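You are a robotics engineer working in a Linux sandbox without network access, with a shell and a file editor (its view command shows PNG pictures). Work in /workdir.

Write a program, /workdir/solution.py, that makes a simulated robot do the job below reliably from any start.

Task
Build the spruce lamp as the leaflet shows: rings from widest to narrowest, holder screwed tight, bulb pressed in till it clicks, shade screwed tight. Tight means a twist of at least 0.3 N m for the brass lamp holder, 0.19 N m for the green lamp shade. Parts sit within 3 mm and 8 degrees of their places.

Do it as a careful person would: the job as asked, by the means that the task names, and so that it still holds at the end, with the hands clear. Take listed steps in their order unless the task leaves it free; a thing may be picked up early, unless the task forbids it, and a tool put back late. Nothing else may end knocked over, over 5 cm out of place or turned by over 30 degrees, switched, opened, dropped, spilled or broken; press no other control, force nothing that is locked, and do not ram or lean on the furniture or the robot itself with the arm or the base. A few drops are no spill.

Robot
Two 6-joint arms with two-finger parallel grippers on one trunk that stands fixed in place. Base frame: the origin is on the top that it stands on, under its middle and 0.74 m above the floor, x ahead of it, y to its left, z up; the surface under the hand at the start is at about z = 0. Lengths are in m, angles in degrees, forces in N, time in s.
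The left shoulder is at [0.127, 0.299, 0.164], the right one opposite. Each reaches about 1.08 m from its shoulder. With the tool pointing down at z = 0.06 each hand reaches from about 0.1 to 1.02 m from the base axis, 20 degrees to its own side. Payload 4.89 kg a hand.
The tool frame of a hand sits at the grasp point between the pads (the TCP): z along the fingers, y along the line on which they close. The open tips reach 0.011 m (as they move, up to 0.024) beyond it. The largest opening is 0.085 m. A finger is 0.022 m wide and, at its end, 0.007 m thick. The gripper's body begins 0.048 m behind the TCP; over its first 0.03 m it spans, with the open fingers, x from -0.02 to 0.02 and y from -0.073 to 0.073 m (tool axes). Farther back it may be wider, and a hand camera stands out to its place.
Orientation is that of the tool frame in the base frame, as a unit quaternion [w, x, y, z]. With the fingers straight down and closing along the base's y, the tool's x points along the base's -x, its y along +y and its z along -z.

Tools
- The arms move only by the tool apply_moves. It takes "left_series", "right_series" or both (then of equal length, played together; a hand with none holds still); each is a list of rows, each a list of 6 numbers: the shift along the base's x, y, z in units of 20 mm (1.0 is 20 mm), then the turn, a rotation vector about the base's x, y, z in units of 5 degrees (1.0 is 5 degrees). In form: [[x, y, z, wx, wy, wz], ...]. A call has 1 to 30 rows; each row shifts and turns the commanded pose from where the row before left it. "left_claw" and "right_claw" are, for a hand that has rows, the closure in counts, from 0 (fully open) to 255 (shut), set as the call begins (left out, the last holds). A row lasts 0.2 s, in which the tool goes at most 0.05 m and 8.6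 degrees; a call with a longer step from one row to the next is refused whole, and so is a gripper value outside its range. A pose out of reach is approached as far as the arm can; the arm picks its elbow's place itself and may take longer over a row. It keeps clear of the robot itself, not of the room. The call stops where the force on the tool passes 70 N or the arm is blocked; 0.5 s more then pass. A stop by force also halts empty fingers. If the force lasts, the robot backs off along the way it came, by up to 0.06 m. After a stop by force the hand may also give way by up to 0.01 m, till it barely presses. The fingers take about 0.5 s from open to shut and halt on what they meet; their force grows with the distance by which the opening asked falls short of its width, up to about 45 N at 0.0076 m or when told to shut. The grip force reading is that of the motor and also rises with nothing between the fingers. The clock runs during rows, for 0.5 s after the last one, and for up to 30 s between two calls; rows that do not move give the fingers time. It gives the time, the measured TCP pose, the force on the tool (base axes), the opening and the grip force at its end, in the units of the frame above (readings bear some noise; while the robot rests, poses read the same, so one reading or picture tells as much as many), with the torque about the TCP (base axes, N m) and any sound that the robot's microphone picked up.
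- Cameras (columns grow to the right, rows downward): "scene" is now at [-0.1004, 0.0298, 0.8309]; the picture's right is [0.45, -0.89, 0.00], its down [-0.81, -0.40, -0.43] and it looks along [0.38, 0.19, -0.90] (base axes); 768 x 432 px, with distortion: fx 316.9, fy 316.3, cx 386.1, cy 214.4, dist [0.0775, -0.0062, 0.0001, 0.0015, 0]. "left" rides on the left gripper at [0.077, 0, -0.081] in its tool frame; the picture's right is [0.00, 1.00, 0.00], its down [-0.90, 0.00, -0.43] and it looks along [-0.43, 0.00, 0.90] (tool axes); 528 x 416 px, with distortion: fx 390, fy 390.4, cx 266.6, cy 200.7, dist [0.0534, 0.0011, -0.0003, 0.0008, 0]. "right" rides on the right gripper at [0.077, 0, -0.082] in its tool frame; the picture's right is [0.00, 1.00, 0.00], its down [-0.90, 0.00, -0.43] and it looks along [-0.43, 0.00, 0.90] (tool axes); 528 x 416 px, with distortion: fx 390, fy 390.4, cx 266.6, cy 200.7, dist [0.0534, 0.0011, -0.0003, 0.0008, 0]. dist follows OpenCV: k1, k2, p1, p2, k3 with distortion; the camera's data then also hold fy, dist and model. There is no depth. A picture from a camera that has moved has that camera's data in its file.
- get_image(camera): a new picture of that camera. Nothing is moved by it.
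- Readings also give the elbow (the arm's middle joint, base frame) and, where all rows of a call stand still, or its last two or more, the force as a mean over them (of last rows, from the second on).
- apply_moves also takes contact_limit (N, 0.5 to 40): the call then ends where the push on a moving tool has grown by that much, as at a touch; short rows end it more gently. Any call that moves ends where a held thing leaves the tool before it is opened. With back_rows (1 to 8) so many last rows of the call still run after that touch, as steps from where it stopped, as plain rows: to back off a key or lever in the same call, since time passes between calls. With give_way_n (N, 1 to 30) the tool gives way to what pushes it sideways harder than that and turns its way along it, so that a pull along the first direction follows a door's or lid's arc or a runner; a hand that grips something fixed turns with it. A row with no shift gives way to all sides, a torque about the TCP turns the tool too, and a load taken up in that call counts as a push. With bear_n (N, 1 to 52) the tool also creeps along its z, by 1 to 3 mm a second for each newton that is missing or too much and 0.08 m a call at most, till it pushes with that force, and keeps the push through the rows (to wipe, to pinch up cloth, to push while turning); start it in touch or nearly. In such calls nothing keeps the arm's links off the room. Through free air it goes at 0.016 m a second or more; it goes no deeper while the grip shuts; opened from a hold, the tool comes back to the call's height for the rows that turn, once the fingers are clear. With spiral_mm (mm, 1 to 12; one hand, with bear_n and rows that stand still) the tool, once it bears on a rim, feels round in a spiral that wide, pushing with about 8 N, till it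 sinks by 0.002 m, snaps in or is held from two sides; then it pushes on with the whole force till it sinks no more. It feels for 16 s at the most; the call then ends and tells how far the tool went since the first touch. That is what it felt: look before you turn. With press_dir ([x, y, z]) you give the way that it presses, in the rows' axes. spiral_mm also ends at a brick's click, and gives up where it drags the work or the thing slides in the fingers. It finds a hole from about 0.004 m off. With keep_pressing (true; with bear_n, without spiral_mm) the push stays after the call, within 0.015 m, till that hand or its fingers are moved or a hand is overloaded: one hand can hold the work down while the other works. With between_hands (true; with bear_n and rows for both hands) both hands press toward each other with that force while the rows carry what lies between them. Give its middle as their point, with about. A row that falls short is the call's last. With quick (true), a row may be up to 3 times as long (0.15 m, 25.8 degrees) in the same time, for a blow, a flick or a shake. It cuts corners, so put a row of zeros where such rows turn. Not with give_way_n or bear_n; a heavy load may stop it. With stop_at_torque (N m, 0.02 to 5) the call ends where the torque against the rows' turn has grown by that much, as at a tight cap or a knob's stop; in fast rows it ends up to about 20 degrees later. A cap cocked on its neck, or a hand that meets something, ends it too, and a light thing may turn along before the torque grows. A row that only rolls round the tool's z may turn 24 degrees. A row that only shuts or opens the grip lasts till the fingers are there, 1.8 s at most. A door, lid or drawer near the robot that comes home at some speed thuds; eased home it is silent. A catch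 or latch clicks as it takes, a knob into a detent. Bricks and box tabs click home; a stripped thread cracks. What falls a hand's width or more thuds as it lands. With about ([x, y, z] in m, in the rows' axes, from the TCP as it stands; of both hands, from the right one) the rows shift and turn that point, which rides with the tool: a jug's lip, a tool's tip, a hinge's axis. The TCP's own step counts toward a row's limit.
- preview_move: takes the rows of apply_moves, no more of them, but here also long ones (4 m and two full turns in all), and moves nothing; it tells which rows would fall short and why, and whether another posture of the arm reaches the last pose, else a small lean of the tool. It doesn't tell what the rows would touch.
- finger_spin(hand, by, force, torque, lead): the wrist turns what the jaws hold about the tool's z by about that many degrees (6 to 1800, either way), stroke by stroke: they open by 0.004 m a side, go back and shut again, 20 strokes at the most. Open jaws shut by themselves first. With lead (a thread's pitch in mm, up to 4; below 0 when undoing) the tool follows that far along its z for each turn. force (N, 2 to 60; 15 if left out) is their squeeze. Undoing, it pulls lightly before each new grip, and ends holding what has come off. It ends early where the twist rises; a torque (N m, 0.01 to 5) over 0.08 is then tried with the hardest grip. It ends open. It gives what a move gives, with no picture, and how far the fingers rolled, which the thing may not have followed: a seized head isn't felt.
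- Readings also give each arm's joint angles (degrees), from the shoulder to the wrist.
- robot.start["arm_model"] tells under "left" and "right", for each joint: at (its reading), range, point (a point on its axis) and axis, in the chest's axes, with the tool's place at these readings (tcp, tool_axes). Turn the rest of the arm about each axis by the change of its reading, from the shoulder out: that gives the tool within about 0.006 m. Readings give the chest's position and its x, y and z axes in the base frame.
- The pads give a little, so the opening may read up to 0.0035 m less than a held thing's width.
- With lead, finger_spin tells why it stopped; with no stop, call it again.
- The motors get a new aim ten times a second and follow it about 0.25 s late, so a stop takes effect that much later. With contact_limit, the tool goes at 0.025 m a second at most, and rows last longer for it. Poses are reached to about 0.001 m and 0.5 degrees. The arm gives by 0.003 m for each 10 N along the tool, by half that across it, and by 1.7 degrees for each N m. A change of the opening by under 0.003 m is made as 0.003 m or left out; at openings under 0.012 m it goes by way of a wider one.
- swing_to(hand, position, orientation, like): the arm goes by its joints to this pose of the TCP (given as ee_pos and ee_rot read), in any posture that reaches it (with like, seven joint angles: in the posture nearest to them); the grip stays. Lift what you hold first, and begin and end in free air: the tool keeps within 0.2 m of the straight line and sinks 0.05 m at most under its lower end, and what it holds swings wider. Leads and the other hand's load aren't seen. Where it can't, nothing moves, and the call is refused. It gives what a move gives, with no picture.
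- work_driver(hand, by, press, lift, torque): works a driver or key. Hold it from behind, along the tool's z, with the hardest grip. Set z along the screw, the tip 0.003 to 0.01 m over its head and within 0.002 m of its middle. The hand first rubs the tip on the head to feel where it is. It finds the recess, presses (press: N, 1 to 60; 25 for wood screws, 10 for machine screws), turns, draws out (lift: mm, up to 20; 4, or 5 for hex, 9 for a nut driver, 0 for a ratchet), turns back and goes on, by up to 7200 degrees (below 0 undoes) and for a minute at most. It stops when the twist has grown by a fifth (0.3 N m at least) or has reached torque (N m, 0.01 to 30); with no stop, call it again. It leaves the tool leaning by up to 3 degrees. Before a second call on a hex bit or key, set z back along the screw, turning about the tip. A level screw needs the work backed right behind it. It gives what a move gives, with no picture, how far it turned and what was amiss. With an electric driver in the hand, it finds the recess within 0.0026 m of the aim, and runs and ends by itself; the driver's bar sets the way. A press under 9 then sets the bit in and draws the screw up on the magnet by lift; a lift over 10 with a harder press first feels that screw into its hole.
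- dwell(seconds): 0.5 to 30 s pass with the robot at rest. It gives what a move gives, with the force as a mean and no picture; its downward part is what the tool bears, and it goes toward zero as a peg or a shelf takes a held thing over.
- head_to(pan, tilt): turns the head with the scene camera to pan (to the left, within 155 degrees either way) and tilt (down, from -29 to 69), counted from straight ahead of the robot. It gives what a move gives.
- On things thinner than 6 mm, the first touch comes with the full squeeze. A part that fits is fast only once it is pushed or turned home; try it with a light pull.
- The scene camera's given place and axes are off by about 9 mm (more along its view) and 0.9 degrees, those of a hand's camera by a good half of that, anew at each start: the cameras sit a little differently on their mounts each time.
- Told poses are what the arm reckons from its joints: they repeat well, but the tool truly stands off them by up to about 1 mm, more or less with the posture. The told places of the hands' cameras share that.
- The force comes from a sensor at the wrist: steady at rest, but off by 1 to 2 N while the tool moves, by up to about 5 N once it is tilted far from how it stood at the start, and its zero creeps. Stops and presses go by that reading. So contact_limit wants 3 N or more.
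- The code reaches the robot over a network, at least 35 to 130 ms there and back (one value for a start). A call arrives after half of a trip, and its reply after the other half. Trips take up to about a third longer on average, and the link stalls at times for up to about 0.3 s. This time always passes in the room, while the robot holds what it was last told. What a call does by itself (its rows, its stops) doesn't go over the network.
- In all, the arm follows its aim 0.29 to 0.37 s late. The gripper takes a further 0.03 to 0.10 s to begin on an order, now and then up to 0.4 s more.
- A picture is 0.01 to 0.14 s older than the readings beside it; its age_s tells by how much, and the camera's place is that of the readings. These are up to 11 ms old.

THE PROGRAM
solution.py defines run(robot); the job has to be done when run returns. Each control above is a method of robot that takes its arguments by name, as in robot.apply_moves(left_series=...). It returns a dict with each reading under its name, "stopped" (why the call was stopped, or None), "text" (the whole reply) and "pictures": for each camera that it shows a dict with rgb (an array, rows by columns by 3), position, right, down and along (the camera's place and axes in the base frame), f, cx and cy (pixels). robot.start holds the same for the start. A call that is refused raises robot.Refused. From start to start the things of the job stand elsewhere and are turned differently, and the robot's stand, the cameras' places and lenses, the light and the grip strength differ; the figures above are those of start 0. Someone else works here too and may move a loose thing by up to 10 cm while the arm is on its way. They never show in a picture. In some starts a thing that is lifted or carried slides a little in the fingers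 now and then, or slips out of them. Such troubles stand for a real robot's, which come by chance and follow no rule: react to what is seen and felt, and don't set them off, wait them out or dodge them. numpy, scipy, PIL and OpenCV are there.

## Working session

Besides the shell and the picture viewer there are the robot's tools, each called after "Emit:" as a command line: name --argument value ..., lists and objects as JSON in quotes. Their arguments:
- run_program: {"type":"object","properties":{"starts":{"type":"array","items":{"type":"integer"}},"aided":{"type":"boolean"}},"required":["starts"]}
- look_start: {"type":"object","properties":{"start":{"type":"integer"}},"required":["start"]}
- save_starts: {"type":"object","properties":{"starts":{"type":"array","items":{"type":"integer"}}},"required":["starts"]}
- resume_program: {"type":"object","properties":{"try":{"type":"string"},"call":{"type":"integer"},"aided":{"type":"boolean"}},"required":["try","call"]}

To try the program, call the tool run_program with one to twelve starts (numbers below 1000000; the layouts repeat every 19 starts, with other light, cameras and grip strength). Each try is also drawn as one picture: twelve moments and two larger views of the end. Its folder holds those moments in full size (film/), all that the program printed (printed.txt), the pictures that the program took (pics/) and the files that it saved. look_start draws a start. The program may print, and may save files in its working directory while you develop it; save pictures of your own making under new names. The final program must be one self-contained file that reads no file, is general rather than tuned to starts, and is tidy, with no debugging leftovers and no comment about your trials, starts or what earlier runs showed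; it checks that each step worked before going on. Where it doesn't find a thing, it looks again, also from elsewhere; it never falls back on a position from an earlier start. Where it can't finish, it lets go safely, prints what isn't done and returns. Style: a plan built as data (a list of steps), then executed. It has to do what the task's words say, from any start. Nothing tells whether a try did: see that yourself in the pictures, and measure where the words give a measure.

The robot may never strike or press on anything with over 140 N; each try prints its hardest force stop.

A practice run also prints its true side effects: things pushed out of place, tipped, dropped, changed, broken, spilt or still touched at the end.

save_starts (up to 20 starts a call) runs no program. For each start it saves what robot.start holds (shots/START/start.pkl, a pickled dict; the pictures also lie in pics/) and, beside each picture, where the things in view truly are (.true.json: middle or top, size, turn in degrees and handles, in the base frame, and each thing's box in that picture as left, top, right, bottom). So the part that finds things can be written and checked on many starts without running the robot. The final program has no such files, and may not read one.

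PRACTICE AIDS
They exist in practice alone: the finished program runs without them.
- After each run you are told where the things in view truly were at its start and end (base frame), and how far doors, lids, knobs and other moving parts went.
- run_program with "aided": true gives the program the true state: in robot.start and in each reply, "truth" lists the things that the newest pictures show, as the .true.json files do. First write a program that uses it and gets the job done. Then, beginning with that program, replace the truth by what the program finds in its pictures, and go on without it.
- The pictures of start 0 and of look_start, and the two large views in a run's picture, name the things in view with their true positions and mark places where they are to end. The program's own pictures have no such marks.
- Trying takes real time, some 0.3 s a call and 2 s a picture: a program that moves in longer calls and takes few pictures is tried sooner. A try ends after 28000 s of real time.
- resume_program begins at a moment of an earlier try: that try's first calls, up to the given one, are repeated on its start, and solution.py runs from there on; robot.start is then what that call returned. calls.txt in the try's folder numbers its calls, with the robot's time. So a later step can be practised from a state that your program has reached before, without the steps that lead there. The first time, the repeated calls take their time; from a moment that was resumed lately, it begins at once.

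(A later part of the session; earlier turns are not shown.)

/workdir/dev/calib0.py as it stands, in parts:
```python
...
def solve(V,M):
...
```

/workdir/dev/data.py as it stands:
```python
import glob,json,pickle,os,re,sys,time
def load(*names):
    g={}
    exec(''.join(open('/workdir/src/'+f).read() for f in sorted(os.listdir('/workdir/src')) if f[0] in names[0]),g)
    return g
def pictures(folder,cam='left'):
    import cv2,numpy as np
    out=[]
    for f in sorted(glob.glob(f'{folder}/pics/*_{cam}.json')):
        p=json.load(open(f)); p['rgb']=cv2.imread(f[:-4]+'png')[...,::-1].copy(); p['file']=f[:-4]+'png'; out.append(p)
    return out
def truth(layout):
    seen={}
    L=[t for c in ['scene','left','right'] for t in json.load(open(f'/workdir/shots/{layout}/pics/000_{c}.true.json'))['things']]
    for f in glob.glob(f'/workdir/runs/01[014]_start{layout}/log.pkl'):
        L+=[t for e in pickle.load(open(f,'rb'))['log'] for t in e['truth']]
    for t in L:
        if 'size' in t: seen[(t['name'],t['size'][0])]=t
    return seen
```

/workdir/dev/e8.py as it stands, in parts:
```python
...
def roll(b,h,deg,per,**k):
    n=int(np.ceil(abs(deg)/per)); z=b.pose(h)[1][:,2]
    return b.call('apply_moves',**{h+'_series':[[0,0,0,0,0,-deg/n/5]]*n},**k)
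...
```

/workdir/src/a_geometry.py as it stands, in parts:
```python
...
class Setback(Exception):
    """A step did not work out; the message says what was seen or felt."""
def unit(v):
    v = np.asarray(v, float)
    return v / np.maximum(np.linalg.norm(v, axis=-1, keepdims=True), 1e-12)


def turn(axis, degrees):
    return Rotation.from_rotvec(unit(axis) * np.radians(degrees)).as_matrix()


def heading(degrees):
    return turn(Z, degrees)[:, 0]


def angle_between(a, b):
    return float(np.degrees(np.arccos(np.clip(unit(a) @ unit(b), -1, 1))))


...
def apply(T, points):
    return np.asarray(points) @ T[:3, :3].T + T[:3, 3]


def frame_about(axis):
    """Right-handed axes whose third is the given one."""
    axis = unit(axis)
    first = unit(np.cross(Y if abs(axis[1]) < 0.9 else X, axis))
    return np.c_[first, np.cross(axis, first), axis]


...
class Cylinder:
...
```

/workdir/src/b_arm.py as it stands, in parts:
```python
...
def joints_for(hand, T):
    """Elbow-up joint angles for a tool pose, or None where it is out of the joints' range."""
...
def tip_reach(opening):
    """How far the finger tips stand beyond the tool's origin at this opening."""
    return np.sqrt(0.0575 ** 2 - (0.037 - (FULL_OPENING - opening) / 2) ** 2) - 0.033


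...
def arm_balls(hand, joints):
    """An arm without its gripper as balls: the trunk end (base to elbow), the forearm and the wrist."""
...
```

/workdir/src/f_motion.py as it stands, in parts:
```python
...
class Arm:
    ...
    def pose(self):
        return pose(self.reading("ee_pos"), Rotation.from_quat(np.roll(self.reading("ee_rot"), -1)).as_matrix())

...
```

View /workdir/m.png

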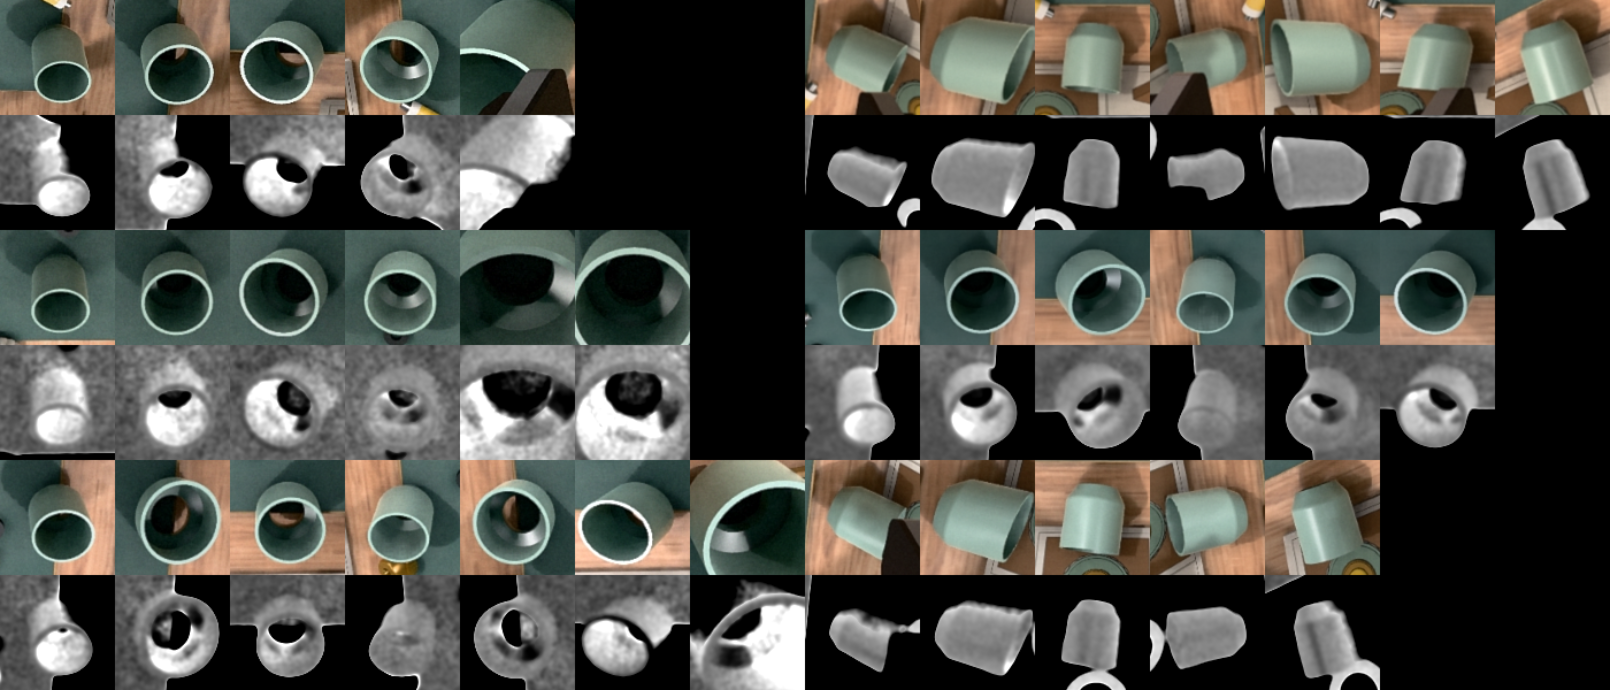

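```bash
cd /workdir; cat > src/c_camera.py <<'E'
# ----------------------------------------------------------------------------- pictures

WOOD_TINT = np.array([0.285, 0, -0.25])


def ramp(x, zero, one):
    return np.clip((x - zero) / (one - zero), 0, 1)


def sample(image, pixels):
    """Values of an image at a two-dimensional array of pixels."""
    return cv2.remap(image, pixels.astype(np.float32), None, cv2.INTER_LINEAR, borderMode=cv2.BORDER_REPLICATE)


def white_balance(views):
    """Channel gains that give the wooden table its known tint."""
    logs = np.log(np.vstack([cv2.blur(view.rgb, (5, 5))[::4, ::4].reshape(-1, 3) for view in views]) + 4.0)
    tint = logs - logs[:, 1:2]
    wood = (np.abs(tint - WOOD_TINT).max(1) < 0.15) & (np.abs(logs[:, 1] - np.log(130)) < 0.35)
    return np.exp(WOOD_TINT - np.median(tint[wood], 0)) if wood.sum() > 200 else np.ones(3)


class View:
    """A picture with its camera. `tool` is the hand's pose and `blockers` are balls that may hide things."""

    def __init__(self, picture, tool=None, opening=None, blockers=np.zeros((0, 4))):
        axes = np.array([picture["right"], picture["down"], picture["along"]]).T
        self.told = self.place = pose(picture["position"], Rotation.from_matrix(axes).as_matrix())
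        self.rgb = np.asarray(picture["rgb"])
        self.focal = np.array([picture["f"], picture.get("fy", picture["f"])])
        self.middle = np.array([picture["cx"], picture["cy"]])
        self.lens = np.array(picture.get("dist", np.zeros(5)), float)
        self.tool, self.opening, self.blockers = tool, opening, blockers
        self.colours = self.shading = self.free_range = None

    def develop(self, fault, gains):
        """Corrects the camera's pose and colours, and works out the maps that the finders use."""
        self.place = self.told @ fault
        image = self.rgb.astype(np.float32) * gains.astype(np.float32)
        self.shading = np.sqrt(cv2.GaussianBlur(image, (0, 0), 0.7) + 10)
        r, g, b = np.moveaxis(cv2.GaussianBlur(image, (0, 0), 0.9) + 4, -1, 0)
        red, blue = np.log(r / g), np.log(b / g)
        yellow = ramp(blue + 0.9 * red, -0.1, -0.24) * ramp(red, -0.02, 0.06) * ramp(g, 15, 30)
        warm = ramp(red - blue + 0.16 * ramp(g, 170, 235), 0.28, 0.44)
        green = ramp(g - r, 3, 10) * ramp(blue, 0.15, 0.05)
        lean = cv2.GaussianBlur((g - b) / (g + 26), (0, 0), 1.3)
        usual = np.median(lean[green > 0.9]) if (green > 0.9).mean() > 0.15 else 0.048
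        pale = np.maximum(ramp(lean - np.clip(usual, 0.038, 0.056), 0.008, 0.024), ramp(g, 135, 165))
        white = (1 - warm) * ramp(red, -0.1, -0.04) * ramp(g, 45, 70)
        self.colours = dict(white=white, yellow=yellow, wood=warm * (1 - yellow), green=green, pale=green * pale,
                            bulb=np.maximum(white, yellow), black=ramp(g, 85, 65) * (1 - green) * (1 - warm))
        self.free_range = self.range_to_blockers()
        return self

    def range_to_blockers(self):
        """For each pixel, how far its ray goes before it meets a blocker or a finger."""
        height, width = self.rgb.shape[:2]
        coarse = np.mgrid[2:height:4, 2:width:4][::-1]
        rays = self.bearings(coarse.reshape(2, -1).T) @ self.place[:3, :3].T
        offsets = self.blockers[:, :3] - self.eye
        along = rays @ offsets.T
        room = self.blockers[:, 3] ** 2 - (offsets ** 2).sum(1) + along ** 2
        ranges = np.where((room > 0) & (along > 0), along - np.sqrt(np.abs(room)), 9).min(1, initial=9)
        ranges = cv2.resize(ranges.reshape(coarse.shape[1:]).astype(np.float32), (width, height),
                            interpolation=cv2.INTER_NEAREST)
        if self.tool is not None:
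            tip = tip_reach(self.opening)
            for side in (-1, 1):
                corners = [[x, side * (self.opening / 2 + y), tip + z] for x in (-0.0125, 0.0125)
                           for y, z in ((-0.001, 0.001), (0.009, 0.001), (0.022, -0.02), (0.024, -0.05), (0, -0.05))]
                hull = cv2.convexHull(self.project(apply(self.tool, corners)).round().astype(np.int32))
                cv2.fillConvexPoly(ranges, hull, 0)
        return ranges

    @property
    def eye(self):
        return self.place[:3, 3]

    def project(self, points):
        """Pixels of points; those behind the camera or far off its axis land far outside the picture."""
        local = (np.asarray(points) - self.eye) @ self.place[:3, :3]
        depth = np.maximum(local[..., 2], 0.25 * np.hypot(local[..., 0], local[..., 1]) + 1e-9)
        x, y = local[..., 0] / depth, local[..., 1] / depth
        k1, k2, p1, p2 = self.lens[:4]
        r2 = np.minimum(x * x + y * y, 3)
        bend = 1 + k1 * r2 + k2 * r2 * r2
        bent = np.stack([x * bend + 2 * p1 * x * y + p2 * (r2 + 2 * x * x),
                         y * bend + 2 * p2 * x * y + p1 * (r2 + 2 * y * y)], -1)
        return bent * self.focal + self.middle

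    def bearings(self, pixels):
        """Unit rays through pixels, in the camera's axes."""
        flat = ((np.asarray(pixels, float) - self.middle) / self.focal).reshape(-1, 1, 2)
        flat = cv2.undistortPoints(flat, np.eye(3), self.lens).reshape(-1, 2)
        return unit(np.c_[flat, np.ones(len(flat))])

    def sees(self, points, pixels=None, held=False):
        """Which points lie inside the picture with nothing known in front; fingers hide nothing that they hold."""
        pixels = self.project(points) if pixels is None else pixels
        limit = np.array(self.rgb.shape[1::-1]) - 3
        inside = np.all((pixels >= 2) & (pixels <= limit), axis=-1)
        if held:
            return inside
        cells = np.clip(pixels, 0, limit).astype(int)
        return inside & (np.linalg.norm(points - self.eye, axis=-1) < self.free_range[cells[..., 1], cells[..., 0]])


def plane_grid(frame, length, width, step):
    """Points that cover a rectangle in the x-y plane of a frame."""
    u, v = np.meshgrid(np.arange(-length / 2, length / 2, step), np.arange(-width / 2, width / 2, step))
    return apply(frame, np.stack([u, v, np.zeros_like(u)], -1))


def colour_votes(views, grid, colours, least_views=1):
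    """For each colour, the share of the views that show it at each point of a grid."""
    votes, count = np.zeros((len(colours), *grid.shape[:2])), np.zeros(grid.shape[:2])
    for view in views:
        pixels = view.project(grid)
        seen = view.sees(grid, pixels)
        count += seen
        votes += [sample(view.colours[colour], pixels) * seen for colour in colours]
    return votes / np.maximum(count, least_views)


def feature_matches(views):
    """Rows of (view, other view, bearing, other bearing, on wood) for features that two views share."""
    detector = cv2.SIFT_create(1500, contrastThreshold=0.006, edgeThreshold=15)
    found, rows = [], []
    for view in views:
        mask = cv2.erode(np.uint8(view.free_range > 1), np.ones((25, 25)))
        keys, marks = detector.detectAndCompute(cv2.cvtColor(view.rgb, cv2.COLOR_RGB2GRAY), mask)
        pixels = np.array([key.pt for key in keys] or [[0, 0]]) - 0.25
        wood = sample(cv2.blur(view.colours["wood"], (9, 9)), pixels[None])[0] > 0.7
        found.append((view.bearings(pixels), marks if len(keys) > 1 else None, wood))
    for i, (bearings, marks, wood) in enumerate(found):
        for j, (other_bearings, other_marks, _) in enumerate(found[:i]):
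            if marks is not None and other_marks is not None:
                rows += [(i, j, *bearings[a.queryIdx], *other_bearings[a.trainIdx], wood[a.queryIdx])
                         for a, b in cv2.BFMatcher().knnMatch(marks, other_marks, k=2) if a.distance < 0.8 * b.distance]
    return np.array(rows).reshape(-1, 9)


def calibrate(views):
    """The error of a hand camera's told pose, from features in several views, and those features' places.

    Rays to a feature must meet, and rays to the table's grain must meet at the table's height.
    """
    matches = feature_matches(views)
    told = np.array([view.told for view in views])
    first, second, wood = matches[:, 0].astype(int), matches[:, 1].astype(int), matches[:, 8] > 0

    def fault(x):
        return pose(x[:3] / 1000, Rotation.from_rotvec(x[3:], degrees=True).as_matrix())

    def misses(x):
        places = told @ fault(x)
        (a, da), (b, db) = [(places[k, :3, 3], np.einsum("nij,nj->ni", places[k, :3, :3], matches[:, c:c + 3]))
                            for k, c in ((first, 2), (second, 5))]
        normal = np.cross(da, db)
        square = (normal ** 2).sum(1) + 1e-9
        points = a + da * ((np.cross(b - a, db) * normal).sum(1) / square)[:, None]
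        on_table = (a - da * a[:, 2:] / da[:, 2:]) - (b - db * b[:, 2:] / db[:, 2:])
        return 1000 * on_table[:, :2], 1000 * ((b - a) * normal).sum(1) / np.sqrt(square), points

    x = np.zeros(6)
    for gate, scale in ((40, 5), (8, 1.5), (2.5, 0.5)):
        on_table, apart, points = misses(x)
        grain = wood & (np.linalg.norm(on_table, axis=1) < gate) & (points[:, 2] < 0.02)
        free = ~wood & (np.abs(apart) < gate) & (np.abs(points[:, 2] - 0.14) < 0.16)

        def residuals(guess):
            on_table, apart, _ = misses(guess)
            return np.r_[on_table[grain].ravel(), apart[free], guess * [0.06, 0.06, 0.06, 0.6, 0.6, 0.6]]

        x = least_squares(residuals, x, loss="cauchy", f_scale=scale).x
    if grain.sum() < 40:
        raise Setback("too little of the table's grain is seen to calibrate the hand camera")
    return fault(x), misses(x)[2][free]


E
cat > src/d_parts.py <<'E'
# ----------------------------------------------------------------------------- the parts and their outlines


class Shape:
    """A turned part. `outline` is its half section in mm, as (radius, height, how plainly that edge shows).

    It runs anticlockwise from the lower inner corner; heights count from the part's middle.
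    """

    CELL = 0.00025

    def __init__(self, colour, outline):
        self.colour = colour
        self.corners = np.array(outline, float)[:, :2] / 1000
        self.plainness = np.array(outline, float)[:, 2]
        self.radius, self.half = self.corners.max(0)
        size = (int(2 * self.half / self.CELL) + 17, int(self.radius / self.CELL) + 9)
        section = cv2.fillPoly(np.zeros(size, np.uint8), [self.cells(*self.corners.T).T.astype(np.int32)], 1)
        self.section = cv2.erode(section, np.ones((3, 3))) > 0
        self.known_edges = {}

    def cells(self, radius, height):
        return np.round(np.array([radius, height + self.half + 8 * self.CELL]) / self.CELL).astype(int)

    def blocks(self, points, directions, steps):
        """Whether the material is met at these distances along rays from points."""
        way = points[:, None] + directions[:, None] * steps[:, None]
        columns, rows = self.cells(np.hypot(way[..., 0], way[..., 1]), way[..., 2])
        height, width = self.section.shape
        return self.section[np.clip(rows, 0, height - 1), np.clip(columns, 0, width - 1)].any(1)

    def edges(self, elevation, distance):
        """Points, tangents, weights and is-it-the-silhouette of the edges seen from an eye in the x-z plane."""
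        key = (round(elevation / 3), round(np.log(distance) * 5))
        if key not in self.known_edges:
            self.known_edges[key] = self.trace(turn(Y, -3 * key[0])[:, 0] * np.exp(key[1] / 5))
        return self.known_edges[key]

    def trace(self, eye):
        points, tangents, weights = [], [], []
        for (r, h), (r1, h1), plain in zip(self.corners, np.roll(self.corners, -1, 0), self.plainness):
            if r > 0:
                around = np.linspace(0, 2 * np.pi, int(np.clip(2000 * r, 20, 55)), endpoint=False)
                points += [np.c_[r * np.cos(around), r * np.sin(around), np.full(len(around), h)]]
                tangents += [np.c_[-np.sin(around), np.cos(around), 0 * around]]
                weights += [np.full(len(around), plain)]
            cosine = (r + (r1 - r) * (eye[2] - h) / (h1 - h)) / (eye[0] + 1e-9) if h1 > h else 1
            if abs(cosine) < 1:
                count = int(np.clip((h1 - h) / 0.002, 2, 14))
                for sine in np.array([-1, 1]) * np.sqrt(1 - cosine ** 2):
                    a, b = np.array([[r * cosine, r * sine, h], [r1 * cosine, r1 * sine, h1]])
                    points += [np.linspace(a, b, 2 * count + 1)[1::2]]
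                    tangents += [np.tile(unit(b - a), (count, 1))]
                    weights += [np.zeros(count)]
        points, tangents, weights = np.vstack(points), np.vstack(tangents), np.concatenate(weights)
        rays = unit(eye - points)
        across = np.cross(tangents, rays)
        steps = np.arange(0.0006, 2 * np.hypot(self.radius, self.half), 0.0008)
        ahead, behind = [self.blocks(points + side * 0.0009 * unit(across), rays, np.r_[-steps, steps])
                         for side in (1, -1)]
        outer = ahead != behind
        tangents[ahead] *= -1
        weights = np.where(outer, np.maximum(weights, 1), weights)
        keep = ~self.blocks(points, rays, steps) & (weights > 0) & (np.linalg.norm(across, axis=1) > 0.15)
        return points[keep], tangents[keep], weights[keep], outer[keep]


@dataclass(eq=False)
class Kind:
    """A part of the kit: its shape, the width and heights at which it is held, and its middle's height when built."""

    name: str
    shape: Shape
    width: float
    band: tuple
    seat: float


def ring_shape(diameter):
    r = 500 * diameter
    return Shape("white", [(5.4, -8, 2), (r - 0.8, -8, 1), (r - 2.4, 0, 0), (r - 1.6, 0, 0), (r - 3.4, 8, 0.7),
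                           (5.4, 8, 2)])


BOARD_SIZE, BOARD_TOP = (0.6, 0.26), 0.012
FOOT_SIZE, FOOT_TOP, POST_TOP = (0.09, 0.09), 0.034, 0.144
RINGS = [Kind(f"ring {k + 1}", ring_shape(diameter), diameter, (-0.008, 0.008), FOOT_TOP + 0.008 + 0.016 * k)
         for k, diameter in enumerate((0.059, 0.0525, 0.046, 0.0395, 0.033, 0.0265))]
HOLDER = Kind("holder", Shape("yellow", [(5, -14, 1), (20, -14, 0.5), (20, 0, 0.7), (15, 0, 0.3), (15, 14, 1.5),
                                         (6, 14, 1.5), (6, 4, 0), (0, 4, 0), (0, 0, 0), (5, 0, 0)]),
              0.04, (-0.014, 0), 0.144)
BULB = Kind("bulb", Shape("bulb", [(0, -21, 0), (4.5, -21, 1), (4.5, -13, 0), (9, -13, 1), (9, -5, 1), (9, 15, 0),
                                   (4.5, 21, 0), (0, 21, 0)]), 0.018, (-0.006, 0.016), 0.17)
SHADE = Kind("shade", Shape("pale", [(15, -30, 0.5), (20, -30, 0.5), (28, -15, 0), (28, 30, 1.5), (25, 30, 1.5),
                                     (25, -14, 0), (18, -22, 0), (15, -22, 0)]), 0.056, (-0.006, 0.03), 0.174)
STAND = Shape("black", [(5, -4, 0), (12, -4, 0), (12, 4, 1), (5, 4, 0.5)])
POST_END = Shape("yellow", [(0, -6, 0), (5, -6, 0), (5, 5, 0), (4.3, 6, 1), (0, 6, 0)])


@dataclass
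class Sighting:
    """Where a shape lies: its middle, the direction of its upper end, and how well the pictures agree (0 to 1)."""

    shape: Shape
    centre: np.ndarray
    axis: np.ndarray
    score: float = 0.0

    @property
    def solid(self):
        return Cylinder(self.centre, self.axis, self.shape.radius, self.shape.half)

    def moved(self, T):
        return Sighting(self.shape, apply(T, self.centre), T[:3, :3] @ self.axis, self.score)


def edge_evidence(view, thing, reach, held):
    """Searches a picture across a thing's predicted edges, up to `reach` metres to either side.

    Returns the edge points, the direction in which each can be measured, how far off each was found,
    its weight, and the agreement of the whole outline; or None where too little of it is in view.
    """
    toward = view.eye - thing.centre
    distance = np.linalg.norm(toward)
    sideways = unit(np.cross(thing.axis, toward) + 1e-9 * frame_about(thing.axis)[:, 0])
    axes = np.c_[np.cross(sideways, thing.axis), sideways, thing.axis]
    points, tangents, weights, outer = thing.shape.edges(90 - angle_between(thing.axis, toward), distance)
    points = points @ axes.T + thing.centre
    across = unit(np.cross(tangents @ axes.T, view.eye - points))
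    pixels, beside = view.project(np.array([points, points + 0.001 * across]))
    seen = view.sees(points, pixels, held)
    if seen.mean() < 0.45 or not (seen & outer).any():
        return None
    points, across, pixels, weights, outer = [a[seen] for a in (points, across, pixels, weights, outer)]
    normal = beside[seen] - pixels
    per_metre = 1000 * np.linalg.norm(normal, axis=1)
    span = max(reach * per_metre.mean(), 2)
    stride = max(span / 12, 0.7)
    steps = stride * np.arange(-int(span / stride) - 2, int(span / stride) + 3)
    way = pixels[:, None] + steps[:, None] * unit(normal)[:, None]
    shading, colour = sample(view.shading, way), sample(view.colours[thing.shape.colour], way)
    change = (shading[:, 2:] - shading[:, :-2]) / 2
    tint = change - change.mean(-1, keepdims=True)
    strength = np.sqrt(change.mean(-1) ** 2 + 4 * (tint ** 2).sum(-1))
    fall = (colour[:, :-2] - colour[:, 2:]) / 2
    strength = np.where(outer[:, None], np.maximum(strength * (0.4 + np.clip(5 * fall, -0.3, 0.6)), 0), strength)
    best = (np.sqrt(strength) * np.exp(-0.5 * (steps[1:-1] / span) ** 2))[:, 1:-1].argmax(1) + 1
    before, peak, after = [strength[np.arange(len(best)), best + k] for k in (-1, 0, 1)]
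    nudge = np.clip(0.5 * (after - before) / np.maximum(2 * peak - before - after, 1e-6), -1, 1)
    found = steps[1:-1][best] + stride * nudge
    clear = ramp(peak, 0.03, 0.2) * (peak >= np.maximum(before, after))
    slack = np.maximum(0.0008 * per_metre, 1)
    agreement = np.average(clear / (1 + (found / slack) ** 2), weights=weights)
    probes = pixels[outer, None] + (np.array([-1, 1]) * (1.5 + 0.001 * per_metre.mean()))[:, None] * unit(normal)[outer, None]
    inside, outside = sample(view.colours[thing.shape.colour], probes).mean(0)
    return points, across, found / per_metre, weights * clear, per_metre.mean(), (agreement + inside - outside) / 2


def fit(thing, views, reaches=(0.004, 0.003, 0.002, 0.0015, 0.0015), shift=0.02, tilt=60.0, axes=None, held=False):
    """Moves a thing till its edges lie on those in the views.

    `shift` (along `axes`) and `tilt` (about their first two) say how far it may be off where it is believed to be.
    """
    start, axes = thing, frame_about(thing.axis) if axes is None else axes
    pivots = np.array([unit(np.cross(np.cross(thing.axis, a), thing.axis)) for a in axes.T[:2]])
    prior = 1 / np.r_[np.broadcast_to(shift, 3), np.radians(np.broadcast_to(tilt, 2))] ** 2
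    x = np.zeros(5)
    for reach in reaches:
        normal, right, scores = np.diag(prior), -prior * x, []
        for view in views:
            evidence = edge_evidence(view, thing, reach, held)
            if evidence is None:
                continue
            points, across, off, weights, per_metre, score = evidence
            slopes = np.c_[across @ axes, np.cross(points - thing.centre, across) @ pivots.T]
            noise = np.hypot(0.7 / per_metre, 0.0003)
            weights = weights / (1 + (off / max(reach / 2, noise)) ** 2) * 20 / len(off) / noise ** 2
            normal, right = normal + slopes.T * weights @ slopes, right + slopes.T @ (weights * off)
            scores.append(score)
        if not scores:
            return Sighting(start.shape, start.centre, start.axis, 0.0)
        x = x + np.linalg.solve(normal, right)
        thing = Sighting(start.shape, start.centre + axes @ x[:3],
                         Rotation.from_rotvec(x[3:] @ pivots).apply(start.axis), float(np.mean(scores)))
    return thing


E
cat > dev/vis.py <<'E'
from data import *
globals().update(load('abcde'))
np.set_printoptions(suppress=True,precision=2,linewidth=200)
CAM=pose([0.0778,0,-0.0806],Rotation.from_euler('ZXY',[90,-25.48,0],degrees=True).as_matrix())
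def mkview(p,opening=0.085,hand='left'):
    v=View(p); T=v.told@np.linalg.inv(CAM); q=joints_for(hand,T)
    return View(p,T,opening,arm_balls(hand,q)[0] if q is not None else np.zeros((0,4)))
def views_of(e,n=None):
    V=[mkview(p) for p in e['pics'][:n]]; g=white_balance(V[:8])
    return [v.develop(e['fault'],g) for v in V]
KINDS=RINGS+[HOLDER,BULB,SHADE]
def kind_of(n,sz):
    if 'ring' in n: return min(RINGS,key=lambda k:abs(k.width-sz))
    return {'holder':HOLDER,'bulb':BULB,'shade':SHADE}.get(n.split()[-1])
def draw(v,things,size=130,scale=2,held=False,centre=None):
    c=v.project(things[0].centre if centre is None else centre); l,t=np.round(c-size/2).astype(int)
    M=np.array([[scale,0,(-l+0.5)*scale-0.5],[0,scale,(-t+0.5)*scale-0.5]],float)
    im=cv2.warpAffine(v.rgb,M,(int(size*scale),)*2,flags=cv2.INTER_CUBIC)
    for th,col in zip(things,[(255,0,0),(0,0,255),(255,0,255)]):
        ev=edge_evidence(v,th,0.0015,held)
        if ev is None: continue
        for p in v.project(ev[0])@M[:,:2].T+M[:,2]: cv2.circle(im,tuple((p*16).round().astype(int)),14,col,-1,cv2.LINE_AA,4)
    return im
def sheet(tiles,cols,out='m.png'):
    tiles=list(tiles)+[tiles[0]*0]*(-len(tiles)%cols)
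    cv2.imwrite(out,np.vstack([np.hstack(tiles[i:i+cols]) for i in range(0,len(tiles),cols)])[...,::-1])
E
touch src/e_finders.py
cat > dev/t.py <<'E'
from vis import *
D=pickle.load(open('dev/set1.pkl','rb'))
tiles=[]
for lay in [14,8]:
    e=D[lay]; V=views_of(e)
    for (n,sz),t in e['truth'].items():
        k=kind_of(n,sz)
        if k is None or (t['tilt'] and k is not BULB): continue
        c=np.array(t['centre']); W=sorted([v for v in V if v.sees(c)],key=lambda v:np.linalg.norm(v.eye-c))[:4]
        t0=time.time()
        f=max([fit(Sighting(k.shape,c,a),W) for a in ([heading(t['yaw']+90),heading(t['yaw']-90)] if k is BULB else [Z])],key=lambda f:f.score)
        print(lay,k.name,(f.centre-c)*1000,round(angle_between(f.axis,Z),1),round(f.score,2),round(time.time()-t0,3))
        tiles.append(draw(W[0],[f],160,1.6))
sheet(tiles,6)
E
python dev/t.py
```

```text
14 ring 1 [-0.33 -0.11  1.04] 1.6 0.59 0.074
14 ring 2 [-0.41 -0.7   0.7 ] 0.8 0.6 0.069
14 ring 3 [-0.28 -0.3   0.79] 1.4 0.6 0.072
14 ring 4 [-0.32  0.13  1.63] 0.8 0.59 0.045
14 ring 5 [ 0.76 -0.31 -0.22] 6.5 0.53 0.067
14 ring 6 [ 0.36 -0.03  1.91] 6.0 0.59 0.04
14 holder [-0.64 -0.11 -0.86] 2.1 0.5 0.067
14 bulb [ 0.24  0.92 -0.29] 89.1 0.62 0.098
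14 shade [ 0.63 -0.2  -0.04] 0.6 0.73 0.097
8 ring 1 [0.66 0.21 0.26] 1.1 0.6 0.033
8 ring 4 [ 0.5  -0.32  0.39] 0.4 0.58 0.046
8 ring 5 [ 0.18  0.11 -0.02] 0.3 0.58 0.035
8 holder [ 0.64 -0.11 -1.15] 3.6 0.62 0.056
8 bulb [ 1.05 -0.36 -0.13] 89.8 0.76 0.081
8 shade [ 0.33 -0.77  0.68] 0.4 0.74 0.077
```

View /workdir/m.png

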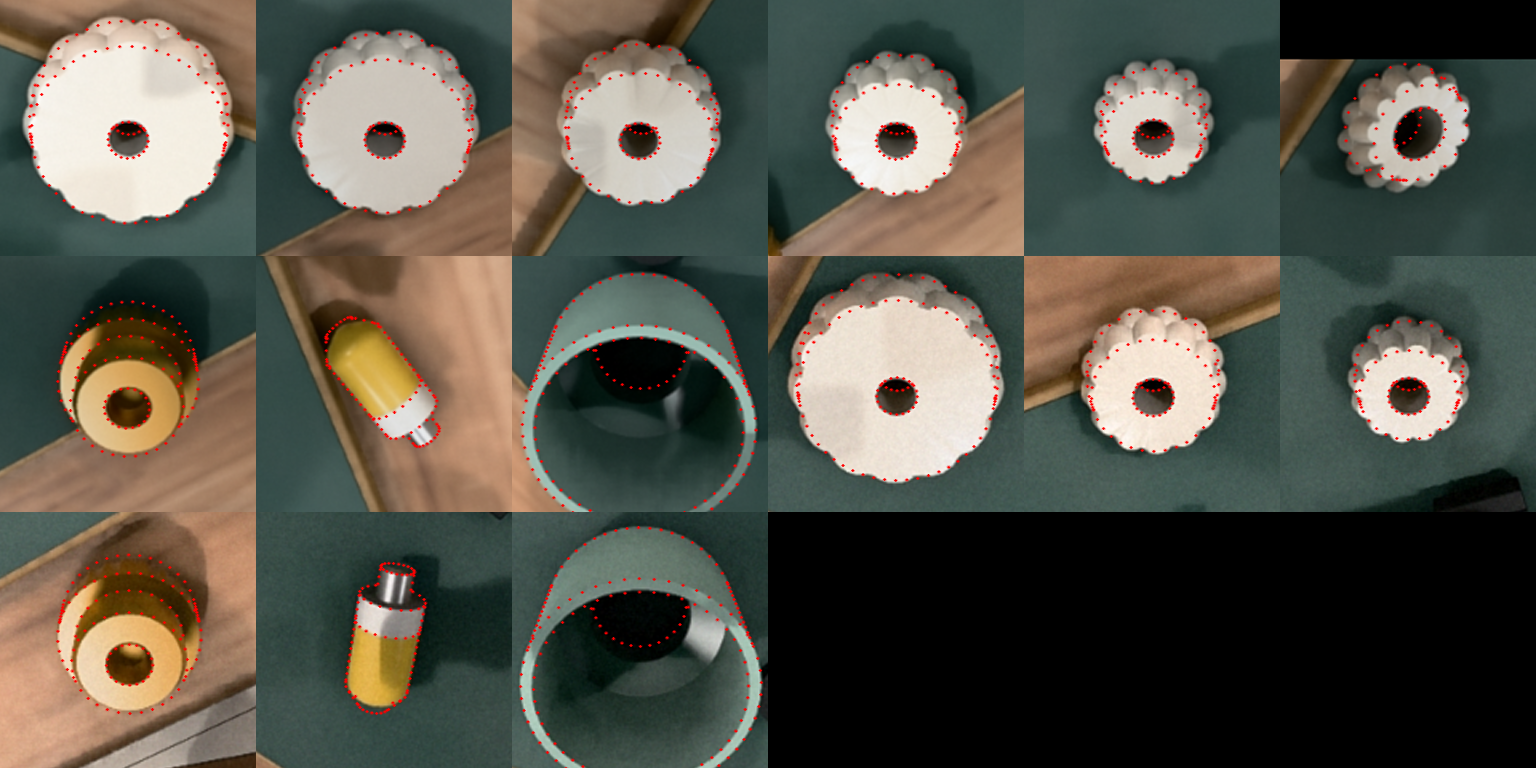

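```bash
cd /workdir; cat src/a_geometry.py src/b_arm.py
```

```text
"""Builds the spruce lamp: six rings, the holder, the bulb and the shade, in that order.

Lengths are in metres, angles in degrees. A pose is a 4 x 4 matrix in the base frame.
"""
from dataclasses import dataclass, field

import cv2
import numpy as np
from scipy import ndimage
from scipy.optimize import least_squares
from scipy.spatial.transform import Rotation

# ----------------------------------------------------------------------------- geometry

X, Y, Z = np.eye(3)


class Setback(Exception):
    """A step did not work out; the message says what was seen or felt."""


def unit(v):
    v = np.asarray(v, float)
    return v / np.maximum(np.linalg.norm(v, axis=-1, keepdims=True), 1e-12)


def turn(axis, degrees):
    return Rotation.from_rotvec(unit(axis) * np.radians(degrees)).as_matrix()


def heading(degrees):
    return turn(Z, degrees)[:, 0]


def angle_between(a, b):
    return float(np.degrees(np.arccos(np.clip(unit(a) @ unit(b), -1, 1))))


def pose(point, axes=None):
    T = np.eye(4)
    T[:3, 3] = point
    if axes is not None:
        T[:3, :3] = axes
    return T


def shifted(T, offset):
    return pose(T[:3, 3] + offset, T[:3, :3])


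def apply(T, points):
    return np.asarray(points) @ T[:3, :3].T + T[:3, 3]


def frame_about(axis):
    """Right-handed axes whose third is the given one."""
    axis = unit(axis)
    first = unit(np.cross(Y if abs(axis[1]) < 0.9 else X, axis))
    return np.c_[first, np.cross(axis, first), axis]


def pointing_down(yaw):
    """Tool axes with the fingers straight down and the hand camera looking toward this heading."""
    return turn(Z, yaw) @ np.diag([-1.0, 1.0, -1.0])


def difference(A, B):
    """Shift and rotation vector (degrees) that take pose A to pose B."""
    return B[:3, 3] - A[:3, 3], Rotation.from_matrix(B[:3, :3] @ A[:3, :3].T).as_rotvec(degrees=True)


def between(A, B, share):
    shift, spin = difference(A, B)
    return pose(A[:3, 3] + share * shift, Rotation.from_rotvec(share * spin, degrees=True).as_matrix() @ A[:3, :3])


@dataclass
class Box:
    place: np.ndarray
    half: tuple

    def distance(self, points):
        d = np.abs((points - self.place[:3, 3]) @ self.place[:3, :3]) - self.half
        return np.linalg.norm(np.maximum(d, 0), axis=-1) + np.minimum(d.max(-1), 0)


@dataclass
class Cylinder:
    centre: np.ndarray
    axis: np.ndarray
    radius: float
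    half: float

    def distance(self, points):
        offset = points - self.centre
        along = offset @ self.axis
        across = np.sqrt(np.maximum((offset ** 2).sum(-1) - along ** 2, 0)) - self.radius
        along = np.abs(along) - self.half
        return np.hypot(np.maximum(across, 0), np.maximum(along, 0)) + np.minimum(np.maximum(across, along), 0)


def clearance(balls, solids):
    """Least gap between balls (..., n, 4: centre and radius) and solids."""
    return np.min([(solid.distance(balls[..., :3]) - balls[..., 3]).min(-1) for solid in solids], axis=0)


def ball_chain(a, b, radius):
    count = int(np.linalg.norm(np.subtract(b, a)) / radius) + 2
    return np.c_[np.linspace(a, b, count), np.full(count, radius)]


def carried(T, balls):
    return np.c_[apply(T, balls[:, :3]), balls[:, 3]]


# ----------------------------------------------------------------------------- the robot's build

SIDE = {"left": -1, "right": 1}
OTHER = {"left": "right", "right": "left"}
SHOULDER = {"left": np.array([0.06, 0.42, 0.164]), "right": np.array([0.06, -0.42, 0.164])}
UPPER_ARM, FOREARM, WRIST_OFFSET, WRIST_LINK, HAND_LENGTH = 0.425, 0.392, 0.134, 0.1, 0.242
JOINT_LOW = np.array([-166, -90, 12, -60, 20, -170])
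JOINT_HIGH = np.array([166, 105, 158, 265, 160, 170])
PARKED = {"left": np.array([-160.0, 0, 75, 75, 90, 0]), "right": np.array([-10.0, 0, 75, 75, 90, 0])}
FULL_OPENING = 0.085
MAST = [Cylinder(np.array([0, 0, 0.055]), Z, 0.05, 0.055), Box(pose([-0.01, 0, 0.113]), (0.087, 0.032, 0.014)),
        Cylinder(np.array([-0.07, 0, 0.48]), unit([-0.18, 0, 1]), 0.025, 0.37)]


def linkage(hand, joints):
    """Sideways direction of the arm's plane, elbow, wrist (both in that plane), wrist link and tool pose."""
    side, q = SIDE[hand], np.radians(joints)
    ahead = np.array([np.cos(q[0]), side * np.sin(q[0]), 0])
    inward = side * np.cross(Z, ahead)
    elbow = SHOULDER[hand] + UPPER_ARM * (np.sin(q[1]) * ahead + np.cos(q[1]) * Z)
    wrist = elbow + FOREARM * (np.sin(q[1] + q[2]) * ahead + np.cos(q[1] + q[2]) * Z)
    pitch = q[1] + q[2] - q[3]
    link = np.cos(pitch) * ahead - np.sin(pitch) * Z
    z = -(np.sin(pitch) * ahead + np.cos(pitch) * Z) * np.sin(q[4]) + inward * np.cos(q[4])
    x = -link * np.cos(q[5]) - np.cross(z, link) * np.sin(side * q[5])
    point = wrist + WRIST_OFFSET * inward + WRIST_LINK * link + HAND_LENGTH * z
    return inward, elbow, wrist, link, pose(point, np.c_[x, np.cross(z, x), z])


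def tool_pose(hand, joints):
    return linkage(hand, joints)[-1]


def joints_for(hand, T):
    """Elbow-up joint angles for a tool pose, or None where it is out of the joints' range."""
    side, x, z = SIDE[hand], T[:3, 0], T[:3, 2]
    centre = T[:3, 3] - HAND_LENGTH * z - SHOULDER[hand]
    reach = np.hypot(*centre[:2])
    if reach < WRIST_OFFSET + 0.02:
        return None
    bearing = np.arctan2(centre[1], centre[0]) - np.arcsin(side * WRIST_OFFSET / reach)
    ahead = np.array([np.cos(bearing), np.sin(bearing), 0])
    pitch = np.arctan2(-z @ ahead, -z[2])
    link = np.cos(pitch) * ahead - np.sin(pitch) * Z
    wrist = centre - WRIST_LINK * link
    bend = ((wrist @ ahead) ** 2 + wrist[2] ** 2 - UPPER_ARM ** 2 - FOREARM ** 2) / (2 * UPPER_ARM * FOREARM)
    if abs(bend) > 1:
        return None
    elbow = np.arccos(bend)
    lift = np.arctan2(wrist @ ahead, wrist[2]) - np.arctan2(FOREARM * np.sin(elbow), UPPER_ARM + FOREARM * bend)
    swivel = np.arccos(np.clip(side * z @ np.cross(Z, ahead), -1, 1))
    roll = side * np.arctan2(-x @ np.cross(z, link), -x @ link)
    joints = np.degrees([side * bearing, lift, elbow, lift + elbow - pitch, swivel, roll])
    joints[0] = (joints[0] + 180) % 360 - 180
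    joints[3] = (joints[3] + 76) % 360 - 76
    return joints if np.all((JOINT_LOW <= joints) & (joints <= JOINT_HIGH)) else None


def tip_reach(opening):
    """How far the finger tips stand beyond the tool's origin at this opening."""
    return np.sqrt(0.0575 ** 2 - (0.037 - (FULL_OPENING - opening) / 2) ** 2) - 0.033


def hand_balls(opening):
    """The gripper and its camera as balls in the tool frame."""
    tip, half, chains = tip_reach(opening), opening / 2, []
    for side in (-1, 1):
        for x in (-0.008, 0, 0.008):
            chains.append(ball_chain([x, side * (half + 0.0035), tip - 0.0035],
                                     [x, side * (half + 0.0035), tip - 0.02], 0.0035)[::2])
        for x in (-0.005, 0.005):
            chains.append(ball_chain([x, side * (half + 0.008), tip - 0.011],
                                     [x, side * (half + 0.009), tip - 0.036], 0.006))
            chains.append(ball_chain([x, side * (half + 0.013), tip - 0.048],
                                     [x, side * (0.052 + half / 5), -0.062], 0.013))
    chains.append(ball_chain([0, -0.04, -0.068], [0, 0.04, -0.068], 0.02))
    chains.append(ball_chain([0, 0, -0.1], [0, 0, -0.16], 0.042))
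    chains.append(ball_chain([0.05, 0, -0.1], [0.08, 0, -0.094], 0.022))
    return np.vstack(chains)


def arm_balls(hand, joints):
    """An arm without its gripper as balls: the trunk end (base to elbow), the forearm and the wrist."""
    inward, elbow, wrist, link, T = linkage(hand, joints)
    shoulder, z = SHOULDER[hand], T[:3, 2]
    knee = wrist + WRIST_OFFSET * inward
    trunk = [ball_chain(shoulder - 0.15 * Z, shoulder - 0.11 * Z, 0.072),
             ball_chain(shoulder - 0.08 * Z, shoulder + 0.02 * Z, 0.06),
             ball_chain(shoulder + 0.04 * inward, shoulder + 0.158 * inward, 0.06),
             ball_chain(shoulder + 0.138 * inward, elbow + 0.138 * inward, 0.05),
             ball_chain(elbow + 0.027 * inward, elbow + 0.147 * inward, 0.056)]
    hinge = [ball_chain(wrist - 0.013 * inward, knee, 0.04),
             ball_chain(knee - 0.02 * link, knee + WRIST_LINK * link, 0.04),
             ball_chain(knee + WRIST_LINK * link - 0.02 * z, knee + WRIST_LINK * link + 0.07 * z, 0.04)]
    return np.vstack(trunk), ball_chain(elbow + 0.007 * inward, wrist + 0.007 * inward, 0.038), np.vstack(hinge)


def ball_gap(a, b):
    return (np.linalg.norm(a[:, None, :3] - b[None, :, :3], axis=-1) - a[:, None, 3] - b[None, :, 3]).min()
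```

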